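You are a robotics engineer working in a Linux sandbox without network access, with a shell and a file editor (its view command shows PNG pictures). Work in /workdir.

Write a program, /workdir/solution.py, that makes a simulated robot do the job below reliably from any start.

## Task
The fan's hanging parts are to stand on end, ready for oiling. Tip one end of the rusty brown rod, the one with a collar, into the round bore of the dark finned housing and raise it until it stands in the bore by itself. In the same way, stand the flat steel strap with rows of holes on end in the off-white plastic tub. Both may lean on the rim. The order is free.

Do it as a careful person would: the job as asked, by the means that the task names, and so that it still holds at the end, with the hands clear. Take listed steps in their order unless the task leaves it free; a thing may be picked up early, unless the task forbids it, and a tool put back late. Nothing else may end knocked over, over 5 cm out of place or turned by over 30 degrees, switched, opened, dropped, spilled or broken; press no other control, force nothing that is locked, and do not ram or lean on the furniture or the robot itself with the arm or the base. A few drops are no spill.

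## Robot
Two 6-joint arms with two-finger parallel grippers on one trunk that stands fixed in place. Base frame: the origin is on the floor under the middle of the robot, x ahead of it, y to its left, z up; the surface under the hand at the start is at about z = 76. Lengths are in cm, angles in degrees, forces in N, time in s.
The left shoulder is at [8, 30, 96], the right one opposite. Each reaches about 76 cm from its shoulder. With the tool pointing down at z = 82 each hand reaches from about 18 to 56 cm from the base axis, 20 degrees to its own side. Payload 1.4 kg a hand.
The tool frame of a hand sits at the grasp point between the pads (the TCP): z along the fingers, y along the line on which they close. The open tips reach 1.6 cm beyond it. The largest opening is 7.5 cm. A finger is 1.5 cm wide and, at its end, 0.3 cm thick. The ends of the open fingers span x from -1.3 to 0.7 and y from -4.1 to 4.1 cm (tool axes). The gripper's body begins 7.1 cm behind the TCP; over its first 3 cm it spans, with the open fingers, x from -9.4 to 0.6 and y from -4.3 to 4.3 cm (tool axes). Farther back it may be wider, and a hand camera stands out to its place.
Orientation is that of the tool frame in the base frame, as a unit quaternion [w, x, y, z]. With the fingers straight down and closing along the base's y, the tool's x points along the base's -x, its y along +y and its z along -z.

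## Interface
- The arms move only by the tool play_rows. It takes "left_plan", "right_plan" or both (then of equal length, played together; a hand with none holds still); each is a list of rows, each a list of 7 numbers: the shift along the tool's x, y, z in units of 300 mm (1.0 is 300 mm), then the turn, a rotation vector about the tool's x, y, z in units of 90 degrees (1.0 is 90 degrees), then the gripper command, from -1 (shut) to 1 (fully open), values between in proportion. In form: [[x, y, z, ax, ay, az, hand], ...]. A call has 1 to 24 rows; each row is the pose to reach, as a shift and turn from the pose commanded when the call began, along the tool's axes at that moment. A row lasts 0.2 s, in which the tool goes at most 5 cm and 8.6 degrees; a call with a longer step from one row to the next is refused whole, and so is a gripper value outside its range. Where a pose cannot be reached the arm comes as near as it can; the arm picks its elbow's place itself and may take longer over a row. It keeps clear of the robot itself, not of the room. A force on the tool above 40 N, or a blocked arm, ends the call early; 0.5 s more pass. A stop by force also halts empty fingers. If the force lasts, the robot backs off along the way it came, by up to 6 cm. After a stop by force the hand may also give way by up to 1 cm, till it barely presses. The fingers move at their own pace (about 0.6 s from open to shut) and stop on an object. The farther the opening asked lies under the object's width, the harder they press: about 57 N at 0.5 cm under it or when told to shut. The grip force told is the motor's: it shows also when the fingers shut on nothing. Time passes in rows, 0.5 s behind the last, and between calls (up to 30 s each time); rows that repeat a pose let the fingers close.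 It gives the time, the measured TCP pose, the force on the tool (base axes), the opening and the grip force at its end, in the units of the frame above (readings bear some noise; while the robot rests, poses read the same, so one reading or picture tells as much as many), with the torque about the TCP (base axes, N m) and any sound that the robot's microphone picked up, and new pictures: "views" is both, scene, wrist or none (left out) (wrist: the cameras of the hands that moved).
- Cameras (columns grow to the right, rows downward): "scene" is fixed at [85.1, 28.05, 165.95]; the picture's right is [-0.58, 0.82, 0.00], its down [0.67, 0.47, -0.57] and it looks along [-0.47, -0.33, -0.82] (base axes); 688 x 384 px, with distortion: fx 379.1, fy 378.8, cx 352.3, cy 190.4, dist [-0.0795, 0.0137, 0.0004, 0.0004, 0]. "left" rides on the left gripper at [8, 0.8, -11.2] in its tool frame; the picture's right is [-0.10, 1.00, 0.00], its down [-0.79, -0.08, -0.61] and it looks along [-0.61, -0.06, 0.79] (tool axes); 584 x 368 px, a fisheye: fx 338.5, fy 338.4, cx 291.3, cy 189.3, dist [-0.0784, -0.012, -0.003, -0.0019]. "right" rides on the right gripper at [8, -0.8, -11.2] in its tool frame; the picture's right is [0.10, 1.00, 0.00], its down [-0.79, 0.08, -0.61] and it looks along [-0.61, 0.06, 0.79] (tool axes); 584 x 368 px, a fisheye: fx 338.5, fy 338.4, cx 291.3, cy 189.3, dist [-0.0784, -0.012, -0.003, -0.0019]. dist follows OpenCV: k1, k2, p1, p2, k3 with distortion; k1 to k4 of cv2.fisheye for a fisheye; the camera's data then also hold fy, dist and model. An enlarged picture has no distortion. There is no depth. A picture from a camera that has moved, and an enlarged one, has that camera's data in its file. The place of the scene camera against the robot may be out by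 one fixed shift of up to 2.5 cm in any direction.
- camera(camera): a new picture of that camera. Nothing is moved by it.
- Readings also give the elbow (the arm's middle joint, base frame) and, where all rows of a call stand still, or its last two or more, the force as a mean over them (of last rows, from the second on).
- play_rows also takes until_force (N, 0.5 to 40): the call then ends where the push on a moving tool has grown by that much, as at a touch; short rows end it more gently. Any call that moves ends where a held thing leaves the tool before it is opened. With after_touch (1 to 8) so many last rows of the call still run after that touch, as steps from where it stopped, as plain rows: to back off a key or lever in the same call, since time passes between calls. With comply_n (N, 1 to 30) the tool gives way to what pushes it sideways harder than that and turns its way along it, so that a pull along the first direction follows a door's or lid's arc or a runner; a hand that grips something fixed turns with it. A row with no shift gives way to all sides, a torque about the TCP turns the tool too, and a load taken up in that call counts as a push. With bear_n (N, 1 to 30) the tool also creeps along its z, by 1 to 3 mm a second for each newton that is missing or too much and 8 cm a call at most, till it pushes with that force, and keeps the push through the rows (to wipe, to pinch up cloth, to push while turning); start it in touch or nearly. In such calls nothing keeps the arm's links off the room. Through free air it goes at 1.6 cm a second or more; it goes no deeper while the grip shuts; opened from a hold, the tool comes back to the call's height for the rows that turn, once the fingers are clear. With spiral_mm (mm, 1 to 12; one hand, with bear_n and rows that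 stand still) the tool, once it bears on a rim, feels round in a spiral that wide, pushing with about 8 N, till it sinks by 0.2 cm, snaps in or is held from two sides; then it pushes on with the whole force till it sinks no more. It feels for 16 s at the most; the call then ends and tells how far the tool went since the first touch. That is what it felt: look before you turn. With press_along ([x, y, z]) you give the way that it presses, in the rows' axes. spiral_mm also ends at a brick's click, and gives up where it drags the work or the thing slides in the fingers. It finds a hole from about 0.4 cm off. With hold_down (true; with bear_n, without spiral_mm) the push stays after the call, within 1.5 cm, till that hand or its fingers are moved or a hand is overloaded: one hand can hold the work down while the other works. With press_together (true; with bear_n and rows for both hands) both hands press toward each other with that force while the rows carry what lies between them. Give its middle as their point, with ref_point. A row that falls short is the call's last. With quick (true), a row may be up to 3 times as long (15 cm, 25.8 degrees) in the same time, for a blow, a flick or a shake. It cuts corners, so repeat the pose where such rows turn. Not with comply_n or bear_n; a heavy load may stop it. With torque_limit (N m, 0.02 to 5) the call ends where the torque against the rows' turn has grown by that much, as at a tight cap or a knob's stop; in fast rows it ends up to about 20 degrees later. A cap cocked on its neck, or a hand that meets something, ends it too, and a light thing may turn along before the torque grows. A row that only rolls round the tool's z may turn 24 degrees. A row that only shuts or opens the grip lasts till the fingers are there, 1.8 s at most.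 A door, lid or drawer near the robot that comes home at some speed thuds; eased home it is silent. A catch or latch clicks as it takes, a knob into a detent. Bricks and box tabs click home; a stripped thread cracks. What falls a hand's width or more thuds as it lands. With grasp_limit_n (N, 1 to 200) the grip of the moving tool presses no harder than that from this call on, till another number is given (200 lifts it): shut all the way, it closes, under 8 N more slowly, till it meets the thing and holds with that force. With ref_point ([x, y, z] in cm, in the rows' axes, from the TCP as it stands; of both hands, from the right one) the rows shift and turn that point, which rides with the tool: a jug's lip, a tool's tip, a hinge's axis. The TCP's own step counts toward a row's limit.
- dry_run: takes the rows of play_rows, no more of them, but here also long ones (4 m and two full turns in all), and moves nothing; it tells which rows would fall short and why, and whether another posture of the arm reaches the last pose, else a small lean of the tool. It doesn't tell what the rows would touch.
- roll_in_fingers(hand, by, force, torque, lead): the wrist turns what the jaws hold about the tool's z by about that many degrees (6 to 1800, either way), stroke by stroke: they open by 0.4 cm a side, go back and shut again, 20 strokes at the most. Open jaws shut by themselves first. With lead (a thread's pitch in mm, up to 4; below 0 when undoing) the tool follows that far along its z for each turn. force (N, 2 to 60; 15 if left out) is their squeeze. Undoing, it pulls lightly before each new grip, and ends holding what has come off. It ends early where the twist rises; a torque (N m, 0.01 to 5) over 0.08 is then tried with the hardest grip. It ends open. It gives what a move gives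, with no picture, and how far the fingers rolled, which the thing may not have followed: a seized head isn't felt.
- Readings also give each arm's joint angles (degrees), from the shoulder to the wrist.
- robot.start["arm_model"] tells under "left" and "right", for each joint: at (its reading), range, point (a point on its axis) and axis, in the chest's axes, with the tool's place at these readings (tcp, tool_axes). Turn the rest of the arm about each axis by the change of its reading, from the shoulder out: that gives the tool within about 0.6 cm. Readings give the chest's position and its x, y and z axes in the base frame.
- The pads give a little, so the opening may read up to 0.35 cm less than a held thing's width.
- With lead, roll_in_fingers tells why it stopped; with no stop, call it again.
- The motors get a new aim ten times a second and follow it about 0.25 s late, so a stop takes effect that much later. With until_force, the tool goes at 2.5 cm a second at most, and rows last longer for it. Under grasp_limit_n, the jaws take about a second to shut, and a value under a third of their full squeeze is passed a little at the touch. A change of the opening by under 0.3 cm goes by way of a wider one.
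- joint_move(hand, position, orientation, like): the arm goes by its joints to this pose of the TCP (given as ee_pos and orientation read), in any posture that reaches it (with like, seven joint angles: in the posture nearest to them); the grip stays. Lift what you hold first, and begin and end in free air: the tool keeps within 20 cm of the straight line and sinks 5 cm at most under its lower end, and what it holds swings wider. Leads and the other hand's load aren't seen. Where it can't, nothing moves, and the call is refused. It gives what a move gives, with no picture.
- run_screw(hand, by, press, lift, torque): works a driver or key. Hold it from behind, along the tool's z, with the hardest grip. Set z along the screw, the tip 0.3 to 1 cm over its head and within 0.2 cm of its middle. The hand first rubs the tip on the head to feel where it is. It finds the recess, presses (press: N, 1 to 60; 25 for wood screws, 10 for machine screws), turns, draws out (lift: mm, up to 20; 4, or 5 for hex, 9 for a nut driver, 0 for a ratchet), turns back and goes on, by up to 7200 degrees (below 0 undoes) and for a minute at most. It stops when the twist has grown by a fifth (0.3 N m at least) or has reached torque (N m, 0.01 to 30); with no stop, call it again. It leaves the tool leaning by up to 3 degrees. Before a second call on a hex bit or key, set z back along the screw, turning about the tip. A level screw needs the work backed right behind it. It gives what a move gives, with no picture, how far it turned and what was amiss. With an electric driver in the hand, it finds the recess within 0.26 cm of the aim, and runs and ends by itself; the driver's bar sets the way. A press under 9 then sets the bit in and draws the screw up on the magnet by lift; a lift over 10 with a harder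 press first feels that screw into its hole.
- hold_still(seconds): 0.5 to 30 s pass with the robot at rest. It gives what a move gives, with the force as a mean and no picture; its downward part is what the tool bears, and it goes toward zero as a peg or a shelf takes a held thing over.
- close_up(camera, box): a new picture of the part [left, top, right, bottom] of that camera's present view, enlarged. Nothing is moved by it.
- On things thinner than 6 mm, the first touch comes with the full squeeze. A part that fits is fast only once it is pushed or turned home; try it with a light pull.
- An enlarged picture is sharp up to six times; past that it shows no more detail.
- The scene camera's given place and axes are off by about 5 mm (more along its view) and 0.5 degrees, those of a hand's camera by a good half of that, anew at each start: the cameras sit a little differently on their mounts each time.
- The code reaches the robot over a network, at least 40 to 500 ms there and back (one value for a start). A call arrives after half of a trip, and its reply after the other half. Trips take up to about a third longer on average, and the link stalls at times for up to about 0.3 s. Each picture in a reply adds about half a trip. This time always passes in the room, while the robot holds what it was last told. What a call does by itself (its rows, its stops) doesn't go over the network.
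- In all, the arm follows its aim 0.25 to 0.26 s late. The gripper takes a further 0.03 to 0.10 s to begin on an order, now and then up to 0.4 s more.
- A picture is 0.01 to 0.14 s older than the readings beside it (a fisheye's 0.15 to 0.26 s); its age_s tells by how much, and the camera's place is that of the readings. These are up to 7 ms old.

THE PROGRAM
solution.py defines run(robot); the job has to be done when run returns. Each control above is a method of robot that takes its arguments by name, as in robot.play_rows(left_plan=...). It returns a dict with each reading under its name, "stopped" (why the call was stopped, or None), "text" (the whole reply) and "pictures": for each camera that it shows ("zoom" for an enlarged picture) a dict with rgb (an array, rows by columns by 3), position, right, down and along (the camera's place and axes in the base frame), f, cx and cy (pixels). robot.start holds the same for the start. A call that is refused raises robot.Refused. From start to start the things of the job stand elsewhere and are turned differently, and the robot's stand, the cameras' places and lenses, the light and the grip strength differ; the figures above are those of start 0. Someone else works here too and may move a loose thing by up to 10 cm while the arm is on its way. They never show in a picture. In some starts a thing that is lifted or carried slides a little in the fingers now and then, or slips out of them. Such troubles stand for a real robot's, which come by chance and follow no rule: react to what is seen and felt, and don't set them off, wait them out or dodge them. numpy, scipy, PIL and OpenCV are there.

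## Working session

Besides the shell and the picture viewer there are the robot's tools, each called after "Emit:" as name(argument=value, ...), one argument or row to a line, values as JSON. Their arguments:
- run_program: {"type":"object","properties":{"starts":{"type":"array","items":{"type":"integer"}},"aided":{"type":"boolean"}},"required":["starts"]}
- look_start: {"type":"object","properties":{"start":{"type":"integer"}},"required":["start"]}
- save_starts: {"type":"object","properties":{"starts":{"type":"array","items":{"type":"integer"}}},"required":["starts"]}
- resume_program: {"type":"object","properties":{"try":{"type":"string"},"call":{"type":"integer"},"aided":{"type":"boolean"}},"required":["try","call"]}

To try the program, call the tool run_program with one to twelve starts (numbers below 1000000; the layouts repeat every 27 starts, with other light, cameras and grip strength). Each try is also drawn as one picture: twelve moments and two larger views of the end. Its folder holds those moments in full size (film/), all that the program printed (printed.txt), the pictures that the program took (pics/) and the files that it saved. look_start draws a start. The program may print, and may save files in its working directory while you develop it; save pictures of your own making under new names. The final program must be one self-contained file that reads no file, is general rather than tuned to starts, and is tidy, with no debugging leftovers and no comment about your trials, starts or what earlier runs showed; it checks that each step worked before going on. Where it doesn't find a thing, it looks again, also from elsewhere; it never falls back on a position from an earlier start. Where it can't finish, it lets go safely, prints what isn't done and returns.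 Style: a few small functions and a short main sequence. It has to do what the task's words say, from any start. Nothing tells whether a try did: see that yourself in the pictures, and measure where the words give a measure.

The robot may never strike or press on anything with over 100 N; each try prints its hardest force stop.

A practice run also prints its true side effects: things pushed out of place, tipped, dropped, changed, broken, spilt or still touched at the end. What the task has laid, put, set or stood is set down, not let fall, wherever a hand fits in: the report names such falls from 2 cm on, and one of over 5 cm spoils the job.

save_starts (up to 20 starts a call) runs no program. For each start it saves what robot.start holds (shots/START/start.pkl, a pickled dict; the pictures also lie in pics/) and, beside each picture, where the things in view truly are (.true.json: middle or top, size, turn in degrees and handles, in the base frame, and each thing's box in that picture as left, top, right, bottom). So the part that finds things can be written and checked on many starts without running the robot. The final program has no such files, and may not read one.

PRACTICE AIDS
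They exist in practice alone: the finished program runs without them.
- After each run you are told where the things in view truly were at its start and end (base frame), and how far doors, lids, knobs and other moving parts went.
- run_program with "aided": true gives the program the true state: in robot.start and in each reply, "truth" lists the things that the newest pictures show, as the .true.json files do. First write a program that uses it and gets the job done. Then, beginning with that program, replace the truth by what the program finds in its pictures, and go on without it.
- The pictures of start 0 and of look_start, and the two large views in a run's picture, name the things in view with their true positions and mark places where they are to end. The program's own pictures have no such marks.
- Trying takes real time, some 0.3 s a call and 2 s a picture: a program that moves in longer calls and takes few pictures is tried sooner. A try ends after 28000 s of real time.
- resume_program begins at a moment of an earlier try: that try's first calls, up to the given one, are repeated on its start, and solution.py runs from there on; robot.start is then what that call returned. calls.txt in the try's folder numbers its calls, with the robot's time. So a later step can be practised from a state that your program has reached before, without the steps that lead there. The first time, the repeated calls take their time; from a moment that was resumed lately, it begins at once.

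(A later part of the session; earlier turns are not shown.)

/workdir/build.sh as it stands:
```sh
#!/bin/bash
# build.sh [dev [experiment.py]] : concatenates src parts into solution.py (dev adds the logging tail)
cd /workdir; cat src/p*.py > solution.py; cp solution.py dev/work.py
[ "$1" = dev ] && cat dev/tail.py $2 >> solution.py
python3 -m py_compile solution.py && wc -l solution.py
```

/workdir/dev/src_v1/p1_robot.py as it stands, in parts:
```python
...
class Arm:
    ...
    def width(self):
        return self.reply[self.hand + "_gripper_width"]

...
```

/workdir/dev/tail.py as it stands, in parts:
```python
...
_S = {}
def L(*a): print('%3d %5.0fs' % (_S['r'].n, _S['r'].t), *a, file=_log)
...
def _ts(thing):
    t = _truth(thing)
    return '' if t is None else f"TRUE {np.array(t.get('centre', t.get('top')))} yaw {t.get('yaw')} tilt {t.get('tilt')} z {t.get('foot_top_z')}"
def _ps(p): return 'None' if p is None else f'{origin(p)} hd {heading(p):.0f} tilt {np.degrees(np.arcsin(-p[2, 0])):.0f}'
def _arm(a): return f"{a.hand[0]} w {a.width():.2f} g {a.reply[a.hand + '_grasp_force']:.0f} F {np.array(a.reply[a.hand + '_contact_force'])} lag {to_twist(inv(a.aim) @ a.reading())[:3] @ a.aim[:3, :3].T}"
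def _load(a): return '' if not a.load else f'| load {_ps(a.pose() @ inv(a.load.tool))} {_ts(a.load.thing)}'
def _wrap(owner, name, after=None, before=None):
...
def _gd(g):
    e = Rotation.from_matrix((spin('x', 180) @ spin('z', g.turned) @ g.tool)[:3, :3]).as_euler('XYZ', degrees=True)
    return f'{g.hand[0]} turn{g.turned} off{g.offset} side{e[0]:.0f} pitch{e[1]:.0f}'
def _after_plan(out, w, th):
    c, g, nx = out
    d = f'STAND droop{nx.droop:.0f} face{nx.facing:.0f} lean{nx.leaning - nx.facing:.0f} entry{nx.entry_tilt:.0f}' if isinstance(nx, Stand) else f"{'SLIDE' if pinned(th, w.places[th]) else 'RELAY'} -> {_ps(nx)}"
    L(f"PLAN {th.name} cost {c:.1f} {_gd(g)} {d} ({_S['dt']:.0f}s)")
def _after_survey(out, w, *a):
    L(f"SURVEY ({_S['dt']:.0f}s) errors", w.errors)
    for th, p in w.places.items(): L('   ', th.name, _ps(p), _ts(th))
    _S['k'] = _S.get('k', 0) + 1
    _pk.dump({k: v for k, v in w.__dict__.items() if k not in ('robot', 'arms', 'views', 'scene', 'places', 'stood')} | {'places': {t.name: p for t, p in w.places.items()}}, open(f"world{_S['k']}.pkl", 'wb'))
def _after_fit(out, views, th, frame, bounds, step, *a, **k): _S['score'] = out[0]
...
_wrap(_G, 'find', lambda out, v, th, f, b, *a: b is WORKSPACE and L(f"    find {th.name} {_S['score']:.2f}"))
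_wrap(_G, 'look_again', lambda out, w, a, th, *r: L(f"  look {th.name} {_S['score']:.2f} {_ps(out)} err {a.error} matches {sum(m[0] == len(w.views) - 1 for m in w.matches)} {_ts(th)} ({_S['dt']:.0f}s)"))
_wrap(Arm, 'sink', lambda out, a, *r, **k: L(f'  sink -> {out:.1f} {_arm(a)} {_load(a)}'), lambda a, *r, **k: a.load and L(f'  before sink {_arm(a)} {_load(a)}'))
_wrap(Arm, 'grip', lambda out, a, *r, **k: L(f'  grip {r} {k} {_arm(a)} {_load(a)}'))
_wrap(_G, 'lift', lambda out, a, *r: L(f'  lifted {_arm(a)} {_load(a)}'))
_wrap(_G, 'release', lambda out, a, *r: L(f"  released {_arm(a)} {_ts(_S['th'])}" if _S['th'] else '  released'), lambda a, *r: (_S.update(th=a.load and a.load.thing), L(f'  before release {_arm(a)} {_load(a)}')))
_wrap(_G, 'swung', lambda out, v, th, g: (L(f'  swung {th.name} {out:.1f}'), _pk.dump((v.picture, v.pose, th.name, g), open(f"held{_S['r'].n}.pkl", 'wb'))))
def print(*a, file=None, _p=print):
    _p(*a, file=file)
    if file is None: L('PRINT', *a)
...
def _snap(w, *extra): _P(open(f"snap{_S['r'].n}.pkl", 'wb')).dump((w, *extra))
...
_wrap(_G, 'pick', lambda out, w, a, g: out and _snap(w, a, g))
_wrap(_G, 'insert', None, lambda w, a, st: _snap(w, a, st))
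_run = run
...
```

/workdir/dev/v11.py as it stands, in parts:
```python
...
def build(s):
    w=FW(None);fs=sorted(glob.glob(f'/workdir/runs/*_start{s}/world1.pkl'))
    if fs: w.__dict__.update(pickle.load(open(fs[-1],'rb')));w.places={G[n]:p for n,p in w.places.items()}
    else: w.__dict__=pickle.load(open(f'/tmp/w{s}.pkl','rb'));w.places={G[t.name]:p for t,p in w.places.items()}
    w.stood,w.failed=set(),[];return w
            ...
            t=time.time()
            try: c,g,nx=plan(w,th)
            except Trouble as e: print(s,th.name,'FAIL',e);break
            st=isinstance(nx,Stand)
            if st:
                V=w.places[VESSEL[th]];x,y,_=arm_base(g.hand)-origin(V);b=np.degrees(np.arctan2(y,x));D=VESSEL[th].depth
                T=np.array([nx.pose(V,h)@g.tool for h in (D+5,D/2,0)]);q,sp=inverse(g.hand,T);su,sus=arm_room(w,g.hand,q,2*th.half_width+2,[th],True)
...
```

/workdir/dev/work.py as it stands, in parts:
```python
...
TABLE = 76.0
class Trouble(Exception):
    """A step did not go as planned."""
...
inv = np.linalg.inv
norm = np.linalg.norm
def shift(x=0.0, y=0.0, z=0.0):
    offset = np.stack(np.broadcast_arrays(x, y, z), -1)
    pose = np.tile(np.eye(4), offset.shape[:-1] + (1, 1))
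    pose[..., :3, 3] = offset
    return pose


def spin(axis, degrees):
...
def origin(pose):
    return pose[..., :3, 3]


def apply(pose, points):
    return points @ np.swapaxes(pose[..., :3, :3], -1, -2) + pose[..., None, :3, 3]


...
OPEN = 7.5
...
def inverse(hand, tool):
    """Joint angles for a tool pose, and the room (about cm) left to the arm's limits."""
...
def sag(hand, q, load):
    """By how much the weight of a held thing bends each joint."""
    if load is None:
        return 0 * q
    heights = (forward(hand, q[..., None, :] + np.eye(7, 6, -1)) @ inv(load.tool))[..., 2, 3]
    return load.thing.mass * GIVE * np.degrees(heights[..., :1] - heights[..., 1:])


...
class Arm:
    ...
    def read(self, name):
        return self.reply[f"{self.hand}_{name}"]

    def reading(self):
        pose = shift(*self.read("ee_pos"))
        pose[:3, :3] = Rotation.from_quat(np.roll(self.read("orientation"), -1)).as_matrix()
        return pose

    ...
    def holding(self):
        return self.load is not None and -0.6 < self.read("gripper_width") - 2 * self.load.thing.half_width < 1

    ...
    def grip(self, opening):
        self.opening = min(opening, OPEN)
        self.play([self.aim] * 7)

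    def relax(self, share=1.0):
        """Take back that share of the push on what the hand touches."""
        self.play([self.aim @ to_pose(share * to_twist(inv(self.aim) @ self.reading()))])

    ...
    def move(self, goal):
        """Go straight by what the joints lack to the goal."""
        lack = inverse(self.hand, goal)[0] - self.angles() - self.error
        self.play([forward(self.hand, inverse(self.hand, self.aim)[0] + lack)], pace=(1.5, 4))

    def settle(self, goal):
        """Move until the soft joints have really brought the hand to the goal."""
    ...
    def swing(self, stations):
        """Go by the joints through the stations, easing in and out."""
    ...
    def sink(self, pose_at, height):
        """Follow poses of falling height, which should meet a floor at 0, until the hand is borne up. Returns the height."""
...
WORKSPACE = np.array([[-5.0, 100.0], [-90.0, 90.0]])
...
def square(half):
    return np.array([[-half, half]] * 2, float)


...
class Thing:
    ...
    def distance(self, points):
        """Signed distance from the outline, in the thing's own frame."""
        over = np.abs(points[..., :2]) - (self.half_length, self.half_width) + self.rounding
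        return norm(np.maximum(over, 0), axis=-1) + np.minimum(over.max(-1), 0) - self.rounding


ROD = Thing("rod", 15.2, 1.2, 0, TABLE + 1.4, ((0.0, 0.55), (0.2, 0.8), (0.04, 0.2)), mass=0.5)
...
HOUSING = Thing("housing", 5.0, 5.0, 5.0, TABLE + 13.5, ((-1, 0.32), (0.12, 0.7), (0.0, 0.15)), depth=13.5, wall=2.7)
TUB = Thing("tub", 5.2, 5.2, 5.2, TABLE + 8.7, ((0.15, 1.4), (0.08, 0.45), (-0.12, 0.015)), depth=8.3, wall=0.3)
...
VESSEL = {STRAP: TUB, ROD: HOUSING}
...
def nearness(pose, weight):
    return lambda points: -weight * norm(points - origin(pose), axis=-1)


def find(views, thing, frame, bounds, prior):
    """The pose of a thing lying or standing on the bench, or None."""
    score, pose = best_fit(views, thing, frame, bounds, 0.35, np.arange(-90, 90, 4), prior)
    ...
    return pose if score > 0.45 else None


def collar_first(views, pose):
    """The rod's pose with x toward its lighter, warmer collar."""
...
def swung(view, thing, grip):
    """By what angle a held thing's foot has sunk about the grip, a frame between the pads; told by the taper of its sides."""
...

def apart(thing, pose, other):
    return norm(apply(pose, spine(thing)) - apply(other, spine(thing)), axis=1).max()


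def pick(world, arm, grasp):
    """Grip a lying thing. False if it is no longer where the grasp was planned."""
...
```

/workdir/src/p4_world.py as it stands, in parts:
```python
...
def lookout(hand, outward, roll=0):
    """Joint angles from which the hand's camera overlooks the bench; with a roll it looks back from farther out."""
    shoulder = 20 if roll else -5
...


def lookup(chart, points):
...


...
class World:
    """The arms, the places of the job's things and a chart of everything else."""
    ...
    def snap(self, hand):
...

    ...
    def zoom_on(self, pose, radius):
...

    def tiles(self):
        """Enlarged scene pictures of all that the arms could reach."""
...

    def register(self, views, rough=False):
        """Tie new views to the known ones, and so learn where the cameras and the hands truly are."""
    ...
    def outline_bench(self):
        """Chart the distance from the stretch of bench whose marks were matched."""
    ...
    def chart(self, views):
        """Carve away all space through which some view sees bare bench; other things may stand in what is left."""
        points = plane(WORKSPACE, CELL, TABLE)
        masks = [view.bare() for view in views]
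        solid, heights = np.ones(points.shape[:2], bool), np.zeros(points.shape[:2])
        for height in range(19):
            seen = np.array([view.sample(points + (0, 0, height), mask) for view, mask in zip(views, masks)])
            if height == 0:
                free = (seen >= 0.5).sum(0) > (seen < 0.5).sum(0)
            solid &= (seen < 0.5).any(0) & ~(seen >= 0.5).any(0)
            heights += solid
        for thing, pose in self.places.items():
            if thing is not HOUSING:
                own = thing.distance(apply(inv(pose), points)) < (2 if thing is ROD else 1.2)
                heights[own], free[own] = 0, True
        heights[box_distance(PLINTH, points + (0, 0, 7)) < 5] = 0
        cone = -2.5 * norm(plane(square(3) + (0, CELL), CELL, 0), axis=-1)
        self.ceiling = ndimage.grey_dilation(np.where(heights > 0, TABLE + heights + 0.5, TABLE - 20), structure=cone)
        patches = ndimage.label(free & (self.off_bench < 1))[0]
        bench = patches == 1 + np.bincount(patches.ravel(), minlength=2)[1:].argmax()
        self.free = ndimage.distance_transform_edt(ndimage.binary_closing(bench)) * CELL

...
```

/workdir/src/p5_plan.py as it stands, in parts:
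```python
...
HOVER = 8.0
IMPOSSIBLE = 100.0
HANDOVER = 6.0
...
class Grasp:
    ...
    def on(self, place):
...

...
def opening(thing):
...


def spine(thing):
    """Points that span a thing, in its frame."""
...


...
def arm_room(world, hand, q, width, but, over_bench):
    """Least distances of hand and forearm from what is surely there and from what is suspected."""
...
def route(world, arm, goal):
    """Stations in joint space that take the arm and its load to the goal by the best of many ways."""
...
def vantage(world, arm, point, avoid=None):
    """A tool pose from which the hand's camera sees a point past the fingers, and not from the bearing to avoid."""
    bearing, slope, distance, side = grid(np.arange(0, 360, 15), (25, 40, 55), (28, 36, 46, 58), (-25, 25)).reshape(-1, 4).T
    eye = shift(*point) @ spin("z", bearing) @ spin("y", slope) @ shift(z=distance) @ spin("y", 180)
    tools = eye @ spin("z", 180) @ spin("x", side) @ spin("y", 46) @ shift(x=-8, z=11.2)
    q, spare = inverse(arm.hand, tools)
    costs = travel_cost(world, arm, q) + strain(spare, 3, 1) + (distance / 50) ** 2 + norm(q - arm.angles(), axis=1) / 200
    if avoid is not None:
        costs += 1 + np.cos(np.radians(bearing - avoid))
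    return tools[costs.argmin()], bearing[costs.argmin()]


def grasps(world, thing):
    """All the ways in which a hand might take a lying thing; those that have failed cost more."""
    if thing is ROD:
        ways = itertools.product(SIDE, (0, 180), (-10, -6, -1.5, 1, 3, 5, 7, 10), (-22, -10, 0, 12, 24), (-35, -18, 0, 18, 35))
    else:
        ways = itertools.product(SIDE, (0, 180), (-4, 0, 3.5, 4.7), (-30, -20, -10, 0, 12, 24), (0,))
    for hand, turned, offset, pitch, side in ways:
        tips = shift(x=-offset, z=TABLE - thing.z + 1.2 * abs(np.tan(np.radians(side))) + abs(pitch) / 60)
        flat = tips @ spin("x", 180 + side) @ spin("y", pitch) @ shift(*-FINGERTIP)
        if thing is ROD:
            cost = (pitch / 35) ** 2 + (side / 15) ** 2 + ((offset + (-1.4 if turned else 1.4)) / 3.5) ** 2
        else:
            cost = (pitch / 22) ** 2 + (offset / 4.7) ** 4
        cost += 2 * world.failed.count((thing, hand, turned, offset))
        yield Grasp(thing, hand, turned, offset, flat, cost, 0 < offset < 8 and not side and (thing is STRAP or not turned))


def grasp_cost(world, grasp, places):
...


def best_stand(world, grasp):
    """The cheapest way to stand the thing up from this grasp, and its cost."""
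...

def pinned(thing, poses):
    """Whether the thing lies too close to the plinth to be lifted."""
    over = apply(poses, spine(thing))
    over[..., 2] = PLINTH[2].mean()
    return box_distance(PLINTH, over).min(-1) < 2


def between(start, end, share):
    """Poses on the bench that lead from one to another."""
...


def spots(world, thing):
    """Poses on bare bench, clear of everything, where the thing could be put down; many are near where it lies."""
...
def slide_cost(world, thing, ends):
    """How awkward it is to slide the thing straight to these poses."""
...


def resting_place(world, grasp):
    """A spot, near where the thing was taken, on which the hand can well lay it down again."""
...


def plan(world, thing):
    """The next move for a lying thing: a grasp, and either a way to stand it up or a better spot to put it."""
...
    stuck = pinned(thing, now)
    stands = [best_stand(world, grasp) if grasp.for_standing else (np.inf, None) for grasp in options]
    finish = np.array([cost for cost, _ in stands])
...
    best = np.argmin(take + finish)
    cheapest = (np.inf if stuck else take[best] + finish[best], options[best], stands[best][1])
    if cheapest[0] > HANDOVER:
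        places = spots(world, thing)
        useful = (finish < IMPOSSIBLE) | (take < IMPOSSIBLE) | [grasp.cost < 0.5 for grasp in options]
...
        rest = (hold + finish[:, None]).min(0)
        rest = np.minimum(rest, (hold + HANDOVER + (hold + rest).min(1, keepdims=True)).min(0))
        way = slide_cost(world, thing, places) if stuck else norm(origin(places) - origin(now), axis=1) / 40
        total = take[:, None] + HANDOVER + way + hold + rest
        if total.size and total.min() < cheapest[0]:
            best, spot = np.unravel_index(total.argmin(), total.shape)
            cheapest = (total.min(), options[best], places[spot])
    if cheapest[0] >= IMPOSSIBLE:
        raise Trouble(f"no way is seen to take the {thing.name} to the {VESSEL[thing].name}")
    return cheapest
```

```bash
cd /workdir; python3 - <<'E'
s=open('src/p5_plan.py').read()
s=s.replace("(-30, -20, -10, 0, 12, 24), (0,))","(-20, -10, 0, 12, 22, 30), (0,))")
open('src/p5_plan.py','w').write(s)
s=open('src/p4_world.py').read()
s=s.replace('''            if thing is not HOUSING:
                own = thing.distance(apply(inv(pose), points)) < (2 if thing is ROD else 1.2)
                heights[own], free[own] = 0, True
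''','''            beside = thing.distance(apply(inv(pose), points))
            if thing is HOUSING:
                heights[beside < 7] = heights[beside < 7].clip(0, 10)
            else:
                own = beside < (2 if thing is ROD else 1.2)
                heights[own], free[own] = 0, True
''')
open('src/p4_world.py','w').write(s)
E
cat > src/p6_job.py <<'E'


# ---------------------------------------------------------------- looking

LOOKOUTS = ((-5, 0), (-50, 0), (-15, -110), (5, 110), (40, 0))
PARKED = 85


def go(world, arm, tool):
    """Swing to a tool pose through free air; the other arm gets out of the way first."""
    for other in world.arms.values():
        if other is not arm:
            park(world, other)
    arm.swing(route(world, arm, inverse(arm.hand, tool)[0]))


def park(world, arm):
    if np.abs(arm.angles() - lookout(arm.hand, PARKED)).max() > 10:
        arm.swing(route(world, arm, lookout(arm.hand, PARKED)))


def survey(world, turn):
    """Look over the bench with all cameras, find the job's things and chart the rest."""
    views = []
    for arm in world.arms.values():
        for q in [lookout(arm.hand, outward + turn, roll) for outward, roll in LOOKOUTS] + [lookout(arm.hand, PARKED)]:
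            if arm_room(world, arm.hand, q, OPEN, (), True)[0] > 4:
                arm.opening = 0.4
                arm.swing(route(world, arm, q))
                views.append(world.snap(arm.hand))
    views += world.tiles()
    world.views, world.matches = [], []
    world.register(views, rough=True)
    world.outline_bench()
    for thing, vessel in VESSEL.items():
        for wanted in (thing, vessel) if thing not in world.stood else ():
            pose = find(views, wanted, shift(z=wanted.z), WORKSPACE, lambda points: -1.0 * (lookup(world.off_bench, points) > 14))
            world.places.pop(wanted, None)
            if pose is not None:
                world.places[wanted] = collar_first(views, pose) if wanted is ROD else pose
    world.chart(views)


def look_again(world, thing, arm=None):
    """Look for a thing near its known place with the scene camera, and the arm's. Returns how far it has moved, or None."""
    known = world.places[thing]
    views = world.zoom_on(known, thing.half_length + 17)
    if arm:
        views.append(world.snap(arm.hand))
        world.register(views)
    pose = find(views, thing, known, square(12), nearness(known, 0.006))
    if pose is not None:
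        world.places[thing] = pose
        return apart(thing, pose, known)


def look_at_load(world, arm):
    """Learn from the hand's camera how the load now sits in the fingers. Returns how far it has swung."""
    check_hold(arm)
    load = arm.load
    angle = swung(world.snap(arm.hand), load.thing, arm.reading() @ inv(load.tool) @ shift(x=-load.offset))
    if abs(angle) > 5:
        load.swing += angle
    return abs(angle)


def check_standing(world, arm, thing):
    bearing, views = None, []
    for _ in range(2):
        tool, bearing = vantage(world, arm, origin(world.places[VESSEL[thing]]), bearing)
        go(world, arm, tool)
        views.append(world.snap(arm.hand))
    views += world.zoom_on(world.places[VESSEL[thing]], 22)
    world.register(views)
    return standing(views, thing, world.places[VESSEL[thing]])


def standing(views, thing, place):
    return True


# ---------------------------------------------------------------- handling

def check_hold(arm):
    if not arm.holding():
        raise Trouble(f"the {arm.hand} hand does not hold the {arm.load.thing.name}")


def clearance(load, tool):
    """How high over the bench the load's lowest point is."""
    return apply(tool @ inv(load.tool), spine(load.thing))[:, 2].min() - load.thing.z


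def pick(world, arm, grasp):
    """Grip a lying thing. False if it is no longer where the grasp was planned."""
    thing = grasp.thing
    arm.opening = opening(thing)
    go(world, arm, grasp.on(world.places[thing]) @ shift(z=-HOVER))
    for height in (HOVER, HOVER / 2):
        arm.settle(grasp.on(world.places[thing]) @ shift(z=-height))
        moved = look_again(world, thing, arm)
        if moved is None:
            raise Trouble(f"the {thing.name} is no longer seen")
        if moved > 2.5:
            return False
    tool = grasp.on(world.places[thing])
    arm.settle(tool @ shift(z=-HOVER / 2))
    if arm.sink(lambda height: tool @ shift(z=-height), HOVER / 2) > 1.5:
        raise Trouble(f"the fingers met something over the {thing.name}")
    arm.relax(1 - 12 / max(arm.read("contact_force")[2], 12))
    arm.grip(0)
    arm.load = replace(grasp)
    check_hold(arm)
    return True


def lift(world, arm):
    """Raise the load until all of it is well off the bench."""
    arm.move(shift(z=HOVER + 3) @ arm.pose())
    for _ in range(3):
        look_at_load(world, arm)
        lack = HOVER - clearance(arm.load, arm.pose())
        if lack < 3:
            return
        arm.move(shift(z=lack + 1) @ arm.pose())


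def release(arm, width, back):
    arm.relax()
    arm.load = None
    arm.grip(width)
    arm.move(arm.pose() @ shift(z=-back))


def slide(world, arm, spot):
    """Draw the load along the bench."""
    load, start = arm.load, world.places[arm.load.thing]
    level = shift(z=arm.pose()[2, 3] + 0.4 - load.on(start)[2, 3])
    for place in between(start, spot, np.linspace(0, 1, int(apart(load.thing, start, spot) / 2) + 2)):
        arm.move(level @ load.on(place))
    release(arm, opening(load.thing), HOVER)
    world.places[load.thing] = spot


def put_down(world, arm, spot):
    """Carry the load to the spot and lay it on the bench; an end that hangs low touches first and is pushed back up."""
    load, tool = arm.load, arm.load.on(spot)
    height = HOVER - clearance(load, tool)
    go(world, arm, shift(z=height) @ tool)
    arm.settle(shift(z=height) @ tool)
    check_hold(arm)
    height = arm.sink(lambda height: shift(z=height) @ tool, height)
    if height > 1.2:
        arm.grip(2 * load.thing.half_width - 0.1)
        arm.relax()
        arm.sink(lambda height: shift(z=height) @ tool, arm.pose()[2, 3] - tool[2, 3])
    release(arm, opening(load.thing), HOVER)
    world.places[load.thing] = spot


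def hover(world, arm):
    """Bring the load's foot over the vessel, looking until neither has moved. Returns the way in."""
    vessel, glanced = VESSEL[arm.load.thing], False
    for _ in range(5):
        cost, stand = best_stand(world, arm.load)
        if cost >= IMPOSSIBLE:
            break
        go(world, arm, stand.pose(world.places[vessel], vessel.depth + 6) @ arm.load.tool)
        moved, turned = look_again(world, vessel), look_at_load(world, arm)
        if moved is None and not glanced:
            go(world, arm, vantage(world, arm, origin(world.places[vessel]))[0])
            glanced = True
            if look_again(world, vessel, arm) is None:
                raise Trouble(f"the {vessel.name} is no longer seen")
        elif (moved or 0) < 2.5 and turned < 8:
            return stand
    raise Trouble(f"the {arm.load.thing.name} is not brought over the {vessel.name}")


def insert(world, arm):
    """Tip the load's foot into its vessel, raise it while it goes down to the floor, and let go."""
    thing, stand = arm.load.thing, hover(world, arm)
    vessel = VESSEL[thing]
    top = vessel.depth + 5

    def tool_at(height):
        return stand.pose(world.places[vessel], height) @ arm.load.tool

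    arm.settle(tool_at(top))
    try:
        if arm.sink(tool_at, top) > vessel.depth - 3.5:
            raise Trouble(f"the {thing.name} does not go into the {vessel.name}")
    except Trouble:
        for height in np.linspace(top - 6, top + 1, 4) if arm.holding() else ():
            arm.move(tool_at(height))
        raise
    check_hold(arm)
    release(arm, 2 * thing.half_width + 2.4, 12)
    del world.places[thing]
    world.stood.add(thing)


def let_go(world, arm):
    """After trouble: lay back what the hand has raised, open the fingers and draw clear."""
    for _ in range(3):
        try:
            if arm.holding() and arm.pose()[2, 3] > TABLE + 4:
                put_down(world, arm, resting_place(world, arm.load))
            elif arm.load or arm.pose()[2, 3] < TABLE + HOVER:
                release(arm, max(arm.read("gripper_width"), 5), HOVER)
            return
        except Trouble as trouble:
            print(trouble)


# ---------------------------------------------------------------- the job

def stand_up(world, thing):
    """Move a lying thing about until one hand can take it to its vessel, and stand it there."""
    for needed in (thing, VESSEL[thing]):
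        if needed not in world.places:
            raise Trouble(f"the {needed.name} is not found")
    for _ in range(6):
        grasp, spot = plan(world, thing)
        arm = world.arms[grasp.hand]
        world.failed.append((thing, grasp.hand, grasp.turned, grasp.offset))
        if pick(world, arm, grasp):
            if spot is None:
                lift(world, arm)
                insert(world, arm)
                return check_standing(world, arm, thing)
            if pinned(thing, world.places[thing]):
                slide(world, arm, spot)
            else:
                lift(world, arm)
                put_down(world, arm, spot)
        world.failed.pop()
    raise Trouble(f"the {thing.name} could not be brought within reach")


def run(robot):
    world = World(robot)
    for arm in world.arms.values():
        arm.move(shift(z=10) @ arm.pose())
    survey(world, 0)
    for turn in (12, -12, 6):
        for thing in [thing for thing in VESSEL if thing not in world.stood]:
            try:
                stand_up(world, thing)
            except (Trouble, robot.Refused) as trouble:
                print(trouble)
                for arm in world.arms.values():
                    let_go(world, arm)
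                survey(world, turn)
    for arm in world.arms.values():
        park(world, arm)
E
python3 - <<'E'
s=open('/workdir/src/p5_plan.py').read()
s=s.replace('''def pinned(thing''','''def apart(thing, pose, other):
    return norm(apply(pose, spine(thing)) - apply(other, spine(thing)), axis=1).max()


def pinned(thing''')
old=s[s.index("def plan(world"):]
new='''def plan(world, thing):
    """The next move for a lying thing: a grasp, and a better spot to put it, or None if it can be stood up at once."""
    now, options = world.places[thing], list(grasps(world, thing))
    stuck = pinned(thing, now)
    finish = np.array([best_stand(world, grasp)[0] if grasp.for_standing else np.inf for grasp in options])
    take = np.array([grasp_cost(world, grasp, now[None])[0] for grasp in options])
    cost, best, spot = np.inf if stuck else np.min(take + finish), np.argmin(take + finish), None
    if cost > HANDOVER + finish.min() + 1:
        places = spots(world, thing)
        useful = (finish < min(finish.min() + 4, IMPOSSIBLE)) | (take < min(take.min() + 4, IMPOSSIBLE)) | [grasp.cost < 0.2 for grasp in options]
        hold = np.array([grasp_cost(world, grasp, places) if use else np.full(len(places), np.inf) for grasp, use in zip(options, useful)])
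        rest = (hold + finish[:, None]).min(0)
        rest = np.minimum(rest, (hold + HANDOVER + (hold + rest).min(1, keepdims=True)).min(0))
        way = slide_cost(world, thing, places) if stuck else norm(origin(places) - origin(now), axis=1) / 40
        total = take[:, None] + HANDOVER + way + hold + rest
        if total.min() < cost:
            best, index = np.unravel_index(total.argmin(), total.shape)
            cost, spot = total.min(), places[index]
    if cost >= IMPOSSIBLE:
        raise Trouble(f"no way is seen to take the {thing.name} to the {VESSEL[thing].name}")
    return options[best], spot
'''
s=s.replace(old,new);open('/workdir/src/p5_plan.py','w').write(s)
t=open('/workdir/dev/tail.py').read()
t=t.replace("a.width()","a.read('gripper_width')")
t=t.replace("""@ a.aim[:3, :3].T}\"""","""@ a.aim[:3, :3].T}" + (f" q4 {(a.angles() - inverse(a.hand, a.aim)[0])[3]:.1f}/{sag(a.hand, a.angles(), a.load)[3]:.1f}" if a.load else '')""")
t=t.replace("(spin('x', 180) @ spin('z', g.turned) @ g.tool)","(spin('x', 180) @ g.flat)")
a=t.index("def _after_plan");b=t.index("def _after_survey")
t=t[:a]+'''def _after_plan(out, w, th):
    g, nx = out
    d = 'STAND' if nx is None else f"{'SLIDE' if pinned(th, w.places[th]) else 'RELAY'} -> {_ps(nx)}"
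    L(f"PLAN {th.name} take {grasp_cost(w, g, w.places[th][None])[0] - g.cost:.1f} {_gd(g)} {d} ({_S['dt']:.0f}s)")
'''+t[b:]
a=t.index("_wrap(_G, 'look_again'");b=t.index("_wrap(Arm, 'sink'")
t=t[:a]+'''_wrap(_G, 'look_again', lambda out, w, th, a=None: L(f"  look {th.name} {_S['score']:.2f} moved {out and round(out, 1)} {_ps(w.places[th])} {'matches %d' % sum(m[0] == len(w.views) - 1 for m in w.matches) if a else ''} {_ts(th)}"))
_wrap(_G, 'hover', lambda st, w, a: L(f'  HOVER face{st.facing:.0f} lean{st.leaning - st.facing:.0f} tilt{st.entry_tilt:.0f}/{st.tilt:.0f} cost {best_stand(w, a.load)[0]:.1f} {_arm(a)}'))
_wrap(_G, 'standing', lambda out, v, th, p: (L(f'  STANDING {out} {_ts(th)} {_ts(VESSEL[th])}'), _pk.dump(([(x.camera, x.picture, x.pose, np.isnan(x.colour[..., 0]), np.nanmedian(x.picture['rgb'] / x.colour, (0, 1))) for x in v], th.name, p), open(f"stand{_S['r'].n}.pkl", 'wb'))))
'''+t[b:]
t=t.replace("_wrap(_G, 'lift', lambda out, a, *r:","_wrap(_G, 'lift', lambda out, w, a, *r:").replace("_wrap(_G, 'insert', None, lambda w, a, st: _snap(w, a, st))","_wrap(_G, 'insert', None, lambda w, a: _snap(w, a))")
t=t.replace("if k not in ('robot', 'arms', 'views', 'scene', 'places', 'stood')","if k not in ('robot', 'arms', 'views', 'scene', 'places', 'stood', 'failed')")
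t=t.replace("_wrap(Arm, 'grip', lambda out, a, *r, **k: L(f'  grip {r} {k} {_arm(a)} {_load(a)}'))","_wrap(Arm, 'grip', lambda out, a, w: w < a.read('gripper_width') - 0.3 and L(f'  grip {_arm(a)}'))")
t=t.replace(", L(f'  before release {_arm(a)} {_load(a)}')))",",))")
open('/workdir/dev/tail.py','w').write(t)
t=open('/workdir/dev/v11.py').read()
t=t.replace("try: c,g,nx=plan(w,th)","try: g,nx=plan(w,th);c=0").replace("st=isinstance(nx,Stand)\n            if st:\n","st=nx is None\n            if st:\n                c,nx=best_stand(w,g)\n")
open('/workdir/dev/v11.py','w').write(t)
E
./build.sh dev; cd dev; cat > s1.py <<'E'
from v11 import *
class A:
    load=None;opening=.4;error=np.zeros(6)
    def __init__(s,h,q): s.hand,s.q=h,np.array(q,float)
    def angles(s): return s.q
for s in (0,1,22):
  w=build(s)
  for th in (TUB,HOUSING):
    h='left' if origin(w.places[th])[1]>0 else 'right';a=A(h,lookout(h,0));b=None
    for k in range(2):
        t=time.time();T,b=vantage(w,a,origin(w.places[th]),b);p=origin(inv(T)@w.places[th])-(8,0,-11.2)
        print(s,th.name,origin(w.places[th]),h,b,inverse(h,T)[0],'cam: right %.0f down %.0f dist %.0f'%(np.degrees(np.arctan2(p[1],p@(-.61,0,.79))),np.degrees(np.arctan2(p@(-.79,0,-.61),p@(-.61,0,.79))),norm(p)),'%.1f'%(time.time()-t))
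        t=time.time();r=route(w,a,inverse(h,T)[0]);a.q=r[-1]
print(time.time()-t)
E
python3 s1.py
```

```text
1236 solution.py
0 tub [ 50.24 -31.38  84.7 ] right 180 [ -6.26  10.96 107.16  53.82 -16.29 -12.05] cam: right 25 down 8 dist 28 0.1
0 tub [ 50.24 -31.38  84.7 ] right 60 [  -4.7    34.81   68.69   50.3    12.91 -103.4 ] cam: right -25 down 8 dist 28 0.1
0 housing [76.49  1.29 89.5 ] left 135 [-16.41  68.73  13.77  83.84  12.03 -10.56] cam: right -25 down 8 dist 28 0.1
0 housing [76.49  1.29 89.5 ] left 285 [-24.3   71.    13.77  76.52   4.17 111.39] cam: right 25 down 8 dist 28 0.1
1 tub [ 18.86 -56.69  84.7 ] right 90 [-54.75  -2.57 116.28  63.26  18.92 -18.54] cam: right -25 down 8 dist 28 0.1
1 tub [ 18.86 -56.69  84.7 ] right 240 [-59.74   1.21 113.19  38.57 -10.92 107.45] cam: right 25 down 8 dist 28 0.1
1 housing [ 60.04 -49.92  89.5 ] right 150 [-15.08  44.27  46.85  78.43  14.9    3.19] cam: right -25 down 8 dist 28 0.1
1 housing [ 60.04 -49.92  89.5 ] right 150 [-15.08  44.27  46.85  78.43  14.9    3.19] cam: right -25 down 8 dist 28 0.1
22 tub [49.42 12.72 84.7 ] left 150 [-15.43  16.59 100.2   52.85  14.96   3.54] cam: right -25 down 8 dist 28 0.1
22 tub [49.42 12.72 84.7 ] left 270 [-19.14  43.24  54.5   57.47 -15.56  97.66] cam: right 25 down 8 dist 28 0.1
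22 housing [49.89 59.04 89.5 ] left 225 [ 27.27  29.47  71.07  68.29 -14.37  -0.33] cam: right 25 down 8 dist 28 0.1
22 housing [49.89 59.04 89.5 ] left 165 [ 46.14  44.77  46.53  70.81   2.95 -42.13] cam: right -25 down 8 dist 28 0.1
0.7153887748718262
```

```bash
cd /workdir; python3 - <<'E'
s=open('src/p5_plan.py').read()
s=s.replace("(25, 40, 55), (28, 36, 46, 58), (-25, 25))","(20, 35, 50, 62), (28, 36, 46, 58), (-25, 25))").replace('spin("y", 46) @ shift(x=-8','spin("y", 30) @ shift(x=-8')
s=s.replace("(distance / 50) ** 2 + norm","(distance / 50) ** 2 + (slope / 80) ** 2 + norm")
open('src/p5_plan.py','w').write(s)
s=open('src/p6_job.py').read()
s=s.replace("    bearing, views = None, []\n","    arm.opening, bearing, views = 0.4, None, []\n")
open('src/p6_job.py','w').write(s)
E
./build.sh dev; cd dev; python3 s1.py
```

```text
1236 solution.py
0 tub [ 50.24 -31.38  84.7 ] right 165 [ 0.47 27.2  71.82 72.61 19.99 -3.35] cam: right -25 down -8 dist 28 0.2
0 tub [ 50.24 -31.38  84.7 ] right 300 [  2.61  29.16  70.01  56.14  -0.6  106.77] cam: right 25 down -8 dist 28 0.2
0 housing [76.49  1.29 89.5 ] left 150 [-15.41  33.92  44.99  67.61  13.81   0.07] cam: right -25 down -8 dist 46 0.2
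0 housing [76.49  1.29 89.5 ] left 150 [-15.41  33.92  44.99  67.61  13.81   0.07] cam: right -25 down -8 dist 46 0.1
1 tub [ 18.86 -56.69  84.7 ] right 150 [-61.73  12.09  91.82  74.74 -24.66  21.28] cam: right 25 down -8 dist 28 0.1
1 tub [ 18.86 -56.69  84.7 ] right 0 [-71.09  -2.93 109.6   48.96   4.12 -99.06] cam: right -25 down -8 dist 28 0.1
1 housing [ 60.04 -49.92  89.5 ] right 150 [-15.27  21.29  83.72  41.47  13.74  -0.05] cam: right -25 down -8 dist 28 0.1
1 housing [ 60.04 -49.92  89.5 ] right 210 [-36.41  43.93  48.16  55.26  15.87  42.9 ] cam: right 25 down -8 dist 28 0.2
22 tub [49.42 12.72 84.7 ] left 135 [-18.68  33.56  62.27  72.11  18.06 -14.64] cam: right -25 down -8 dist 28 0.1
22 tub [49.42 12.72 84.7 ] left 270 [-17.37  38.07  55.84  61.83  -4.76  97.65] cam: right 25 down -8 dist 28 0.2
22 housing [49.89 59.04 89.5 ] left 225 [ 29.38  26.06  68.47  62.95 -16.09   2.38] cam: right 25 down -8 dist 28 0.1
22 housing [49.89 59.04 89.5 ] left 165 [ 45.03  39.01  48.65  65.11  -3.42 -42.73] cam: right -25 down -8 dist 28 0.2
0.7352211475372314
```

Emit:
run_program(
  starts=[0,1,4,5],
  aided=true,
)

```text
start 0: the simulator could not run this start; take another

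start 1: the simulator could not run this start; take another

start 4: the simulator could not run this start; take another

start 5: the simulator could not run this start; take another
```

```bash
cd /workdir; cat > lg.sh <<'E'
#!/bin/bash
# lg.sh RUN [pattern] [width] [start]: logs of a run
for d in $(ls -d /workdir/runs/$1_start${4:-*} | sort -t t -k3 -n); do echo "== $(basename $d)"; grep -E "${2:-.}" $d/log.txt | grep -v '^  File\|^    [a-z~^_]\|Traceback' | sed -E 's/^ *([0-9]+) +[0-9]+s +/\1 /; s/  +/ /g; s/\[ /[/g; s/; the commanded pose is now the measured one//' | cut -c1-${3:-260}; done
E
./lg.sh 022 'PLAN|PRINT|STOPPED|END|swung|released|HOVER|Error|TEXT|sink ->|lifted' 190
```

```text
== 022_start0
40 PLAN strap take 1.1 r turn180 off4.7 side-0 pitch22 STAND (2s)
60 sink -> -0.7 r w 6.97 g 0 F [-5.6 -7.1 6. ] lag [1. -0.1 2.1] 
64 swung strap -3.7
65 lifted r w 4.35 g 56 F [-5.3 -4.2 -1.5] lag [0.1 -0.3 -0.4] q4 2.5/0.4 | load [39.9 18.5 84.1] hd 112 tilt 2 TRUE [39.9 18.1 84.3] yaw 24.0 tilt 2 z [83.8, 84.8]
70 swung strap -3.4
70 HOVER face178 lean180 tilt11/11 cost 0.4 r w 4.35 g 57 F [3.9 0.5 -0.1] lag [-0.3 0.2 -1.5] q4 1.6/1.4
90 sink -> -0.7 r w 4.33 g 57 F [-4.9 0. 2.7] lag [0.9 -0.3 1.8] q4 -1.9/1.5 | load [51.6 -31.3 82.6] hd 178 tilt 81 TRUE [52.7 -31.2 83.3] yaw 90.0 tilt 80 z [76.4, 90.3]
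94 released r w 6.85 g 0 F [2.8 0. 0.3] lag [0.2 -0. 0.2] TRUE [51.8 -31.5 81.6] yaw 85.0 tilt 46 z [76.4, 86.8]
102 PLAN rod take 2.4 r turn180 off3 side-18 pitch0 SLIDE -> [25.8 -3.8 77.4] hd 83 tilt -0 (7s)
119 sink -> 0.4 r w 5.35 g 0 F [4.6 3.6 10.7] lag [1. 0.8 1.8] 
130 released r w 5.41 g 0 F [-3.6 -2.1 -3. ] lag [-0.4 -0.1 -0.7] TRUE [25.6 -4.4 77.3] yaw -97.0 tilt 30 z [74.9, 79.7]
130 PLAN rod take 0.0 l turn0 off3 side-0 pitch0 STAND (5s)
149 sink -> -0.1 l w 5.42 g 0 F [-2.8 4.6 6.6] lag [0.1 -0.3 1.8] 
153 swung rod -4.0
154 lifted l w 2.22 g 57 F [-1.9 3.4 -8.2] lag [-0.1 -0.1 -2.1] q4 -2.3/-1.7 | load [25.4 -4.7 84.5] hd 83 tilt -2 TRUE [25.6 -4.8 84.3] yaw -97.0 tilt 22 z [81.6, 87.0]
159 swung rod -3.5
169 swung rod -3.7
169 HOVER face148 lean0 tilt22/9 cost 0.9 l w 2.22 g 57 F [1.1 -0.3 -2.7] lag [1.1 -0.9 -5.5] q4 7.6/6.2
170 STOPPED play_rows stopped in row 2 (left hand): the arm was blocked
171 PRINT stopped in row 2 (left hand): the arm was blocked
188 sink -> 0.1 l w 2.22 g 57 F [-1.7 0.4 5.3] lag [-0. -0.4 1.9] q4 1.8/-1.7 | load [26. -6.7 77.5] hd 94 tilt 0 TRUE [26.3 -6.6 77.4] yaw -85.0 tilt 23 z [75.0, 79.8]
== 022_start1
39 PLAN strap take 2.0 r turn180 off4.7 side-0 pitch0 STAND (1s)
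51 PLAN strap take 0.0 r turn180 off0 side-0 pitch-10 RELAY -> [53. -20.1 76.4] hd -58 tilt -0 (3s)
67 sink -> -0.0 r w 6.95 g 0 F [4.6 0.1 7.8] lag [-0.7 -0.6 2. ] 
71 swung strap -1.9
72 lifted r w 4.29 g 51 F [-4.4 -0.6 -3.2] lag [-0.5 -0.4 -1.5] q4 -0.6/-0.1 | load [55.7 -21. 83.9] hd -146 tilt -1 TRUE [55.2 -20.7 83.5] yaw 124.0 tilt 1 z [83.3, 83.8]
90 sink -> -0.0 r w 4.29 g 51 F [0.9 -0.5 7.6] lag [0.6 0.3 2.3] q4 1.9/-0.1 | load [53.1 -20.1 76.4] hd 122 tilt -0 TRUE [52.5 -20.5 76.2] yaw 33.0 tilt 0 z [76.0, 76.4]
94 released r w 7.03 g 0 F [0. -1.1 -2.2] lag [-0.3 -0.1 -0.9] TRUE [52.5 -20.5 76.2] yaw 33.0 tilt 0 z [76.0, 76.4]
94 PLAN strap take 0.0 r turn0 off4.7 side-0 pitch12 STAND (1s)
110 sink -> -0.2 r w 7.00 g 0 F [-3.6 -0.7 6.3] lag [0.3 0.3 1.6] 
114 swung strap -4.1
115 lifted r w 4.33 g 51 F [-1.3 0. -3. ] lag [-0.6 -0. -1.3] q4 -0.5/-0.1 | load [52.9 -21.2 84.1] hd -58 tilt 1 TRUE [51.9 -20.6 83.9] yaw 33.0 tilt 3 z [83.4, 84.3]
120 swung strap -3.6
120 HOVER face166 lean180 tilt11/11 cost 1.6 r w 4.33 g 51 F [0.5 0.2 0.2] lag [-0.3 0.2 -0.4] q4 1.0/0.5
139 sink -> -0.4 r w 4.32 g 50 F [2.2 1.5 8.6] lag [0.8 -1. 2.1] q4 -2.7/0.5 | load [19.9 -57. 82.9] hd 173 tilt 81 TRUE [19.5 -56.7 83.3] yaw -104.0 tilt 80 z [76.3, 90.2]
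143 released r w 6.83 g 0 F [7.4 0.8 -0.1] lag [0.3 0.4 0.2] TRUE [18.8 -56.7 81.6] yaw -98.0 tilt 46 z [76.4, 86.8]
151 PLAN rod take 1.3 r turn180 off-1.5 side-0 pitch12 SLIDE -> [45.5 -19.4 77.4] hd -44 tilt -0 (8s)
168 sink -> -0.1 r w 5.41 g 0 F [7.1 -0.2 18.4] lag [0.9 0.5 1.8] 
191 released r w 5.39 g 0 F [0.2 0.7 -3.2] lag [-0.3 0. -0.8] TRUE [44.1 -19.5 77.3] yaw 137.0 tilt 30 z [74.9, 79.7]
191 PLAN rod take 0.1 r turn0 off3 side-0 pitch12 STAND (5s)
208 sink -> -0.2 r w 5.32 g 0 F [-7.2 -2. 13.6] lag [0. 0.3 2. ] 
212 swung rod -0.6
213 lifted r w 2.21 g 50 F [-3.9 -0.6 -6.9] lag [-1.4 -0. -2. ] q4 0.0/0.1 | load [43.6 -19.4 84.2] hd -44 tilt 4 TRUE [43. -19.4 83.9] yaw 136.0 tilt 21 z [80.4, 87.4]
== 022_start4
41 PLAN strap take 0.0 l turn0 off0 side-0 pitch0 RELAY -> [30.2 11.1 76.4] hd 118 tilt -0 (4s)
58 sink -> -0.0 l w 7.02 g 0 F [1.6 -0.2 6.6] lag [0.4 -0.1 1.7] 
62 swung strap 0.9
63 lifted l w 4.33 g 52 F [-0.4 0.3 -4. ] lag [-0.5 0. -1.4] q4 -0.3/0.0 | load [49.9 21.3 84.3] hd -87 tilt 0 TRUE [50.9 21.5 83.9] yaw -178.0 tilt 3 z [83.5, 84.3]
77 sink -> 0.1 l w 4.33 g 52 F [-0.1 -0.4 11.4] lag [0.3 -0.5 1.7] q4 3.0/-0.2 | load [30.3 11. 76.5] hd 118 tilt 0 TRUE [31.4 10.9 76.2] yaw 28.0 tilt 0 z [76.0, 76.4]
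81 released l w 7.01 g 0 F [-0.1 0.1 -2.6] lag [-0.2 0.2 -0.5] TRUE [31.4 10.9 76.2] yaw 28.0 tilt 0 z [76.0, 76.4]
81 PLAN strap take 0.6 r turn0 off4.7 side-0 pitch12 STAND (2s)
102 sink -> 0.2 r w 6.97 g 0 F [-3. -7. 10.1] lag [0.5 -0.4 2.1] 
106 swung strap 2.1
107 lifted r w 4.30 g 51 F [0.4 -0.1 -3.3] lag [-0.2 -0.8 -1.5] q4 -0.1/0.3 | load [30.3 10.8 83.9] hd 116 tilt 1 TRUE [31.2 11.1 83.2] yaw 26.0 tilt 3 z [82.7, 83.7]
112 swung strap -0.2
112 HOVER face178 lean180 tilt11/11 cost 0.5 r w 4.29 g 50 F [3.6 -0.3 -1.3] lag [-0.4 0.3 -1.8] q4 2.4/1.6
131 sink -> 0.6 r w 4.29 g 51 F [-2.9 0.5 2.9] lag [0.9 -0.1 1.9] q4 -3.2/1.7 | load [50.2 -31.8 83.9] hd 177 tilt 81 TRUE [51.6 -32. 83.4] yaw 87.0 tilt 86 z [76.4, 90.4]
135 released r w 6.81 g 0 F [4.7 0.1 -0.3] lag [0.2 -0.1 0.3] TRUE [50.6 -32. 81.6] yaw 93.0 tilt 47 z [76.4, 86.9]
143 PLAN rod take 3.6 r turn0 off3 side-0 pitch12 STAND (5s)
161 sink -> 0.0 r w 5.39 g 0 F [-4. -4.9 16.3] lag [0.6 -0.8 2. ] 
164 PRINT the right hand does not hold the rod
165 STOPPED play_rows stopped in row 1 (right hand): the held thing left the tool
166 PRINT stopped in row 1 (right hand): the held thing left the tool
170 released r w 5.04 g 0 F [0.1 1. -2.4] lag [-0.1 0.2 -0.4] TRUE [32.7 -26.3 77.3] yaw -70.0 tilt 30 z [74.9, 79.7]
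== 022_start5
39 PLAN strap take 0.0 l turn0 off4.7 side-0 pitch0 STAND (2s)
55 sink -> 0.2 l w 7.02 g 0 F [-5.1 -0.7 10.2] lag [0.1 -0. 1.6] 
59 swung strap 7.7
60 lifted l w 4.29 g 59 F [0.2 -1. -3.7] lag [-0.5 -0.1 -1. ] q4 -0.5/0.1 | load [42.9 28.5 84.2] hd -66 tilt 8 TRUE [43.2 28.8 84.3] yaw 24.0 tilt 2 z [83.9, 84.7]
66 swung strap -1.8
66 HOVER face125 lean180 tilt11/11 cost 0.6 l w 4.29 g 59 F [-2.4 4.7 -2.2] lag [-0.2 0.6 -1.7] q4 2.2/1.7
84 sink -> 1.1 l w 4.29 g 58 F [-0.3 1.1 0.7] lag [0. -0.4 1.7] q4 -1.5/1.7 | load [43.8 -24.2 84.3] hd 126 tilt 80 TRUE [44.2 -23.7 83.3] yaw -145.0 tilt 77 z [76.4, 90.2]
88 released l w 6.82 g 0 F [3.2 -6.2 -3.2] lag [-0. 0. -0.6] TRUE [44.3 -25.5 81.6] yaw -147.0 tilt 46 z [76.4, 86.8]
95 PLAN rod take 0.0 l turn180 off1 side-0 pitch0 SLIDE -> [27.2 17.6 77.4] hd -80 tilt -0 (8s)
111 sink -> 0.1 l w 5.41 g 0 F [-0.8 1.4 16.2] lag [0.3 -0.4 2.2] 
128 released l w 5.49 g 0 F [0.2 -0.5 -2.3] lag [-0.3 0.1 -0.4] TRUE [27.8 18.2 77.3] yaw 100.0 tilt 30 z [74.9, 79.7]
128 PLAN rod take 0.0 l turn0 off3 side-0 pitch12 STAND (4s)
143 STOPPED play_rows stopped in row 1 (left hand): the force on the tool passed its limit at 40 N (the readings are from after the stop)
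144 PRINT stopped in row 1 (left hand): the force on the tool passed its limit at 40 N (the readings are from after the stop)
147 released
183 PLAN rod take 0.1 l turn0 off1 side-0 pitch24 STAND (5s)
```

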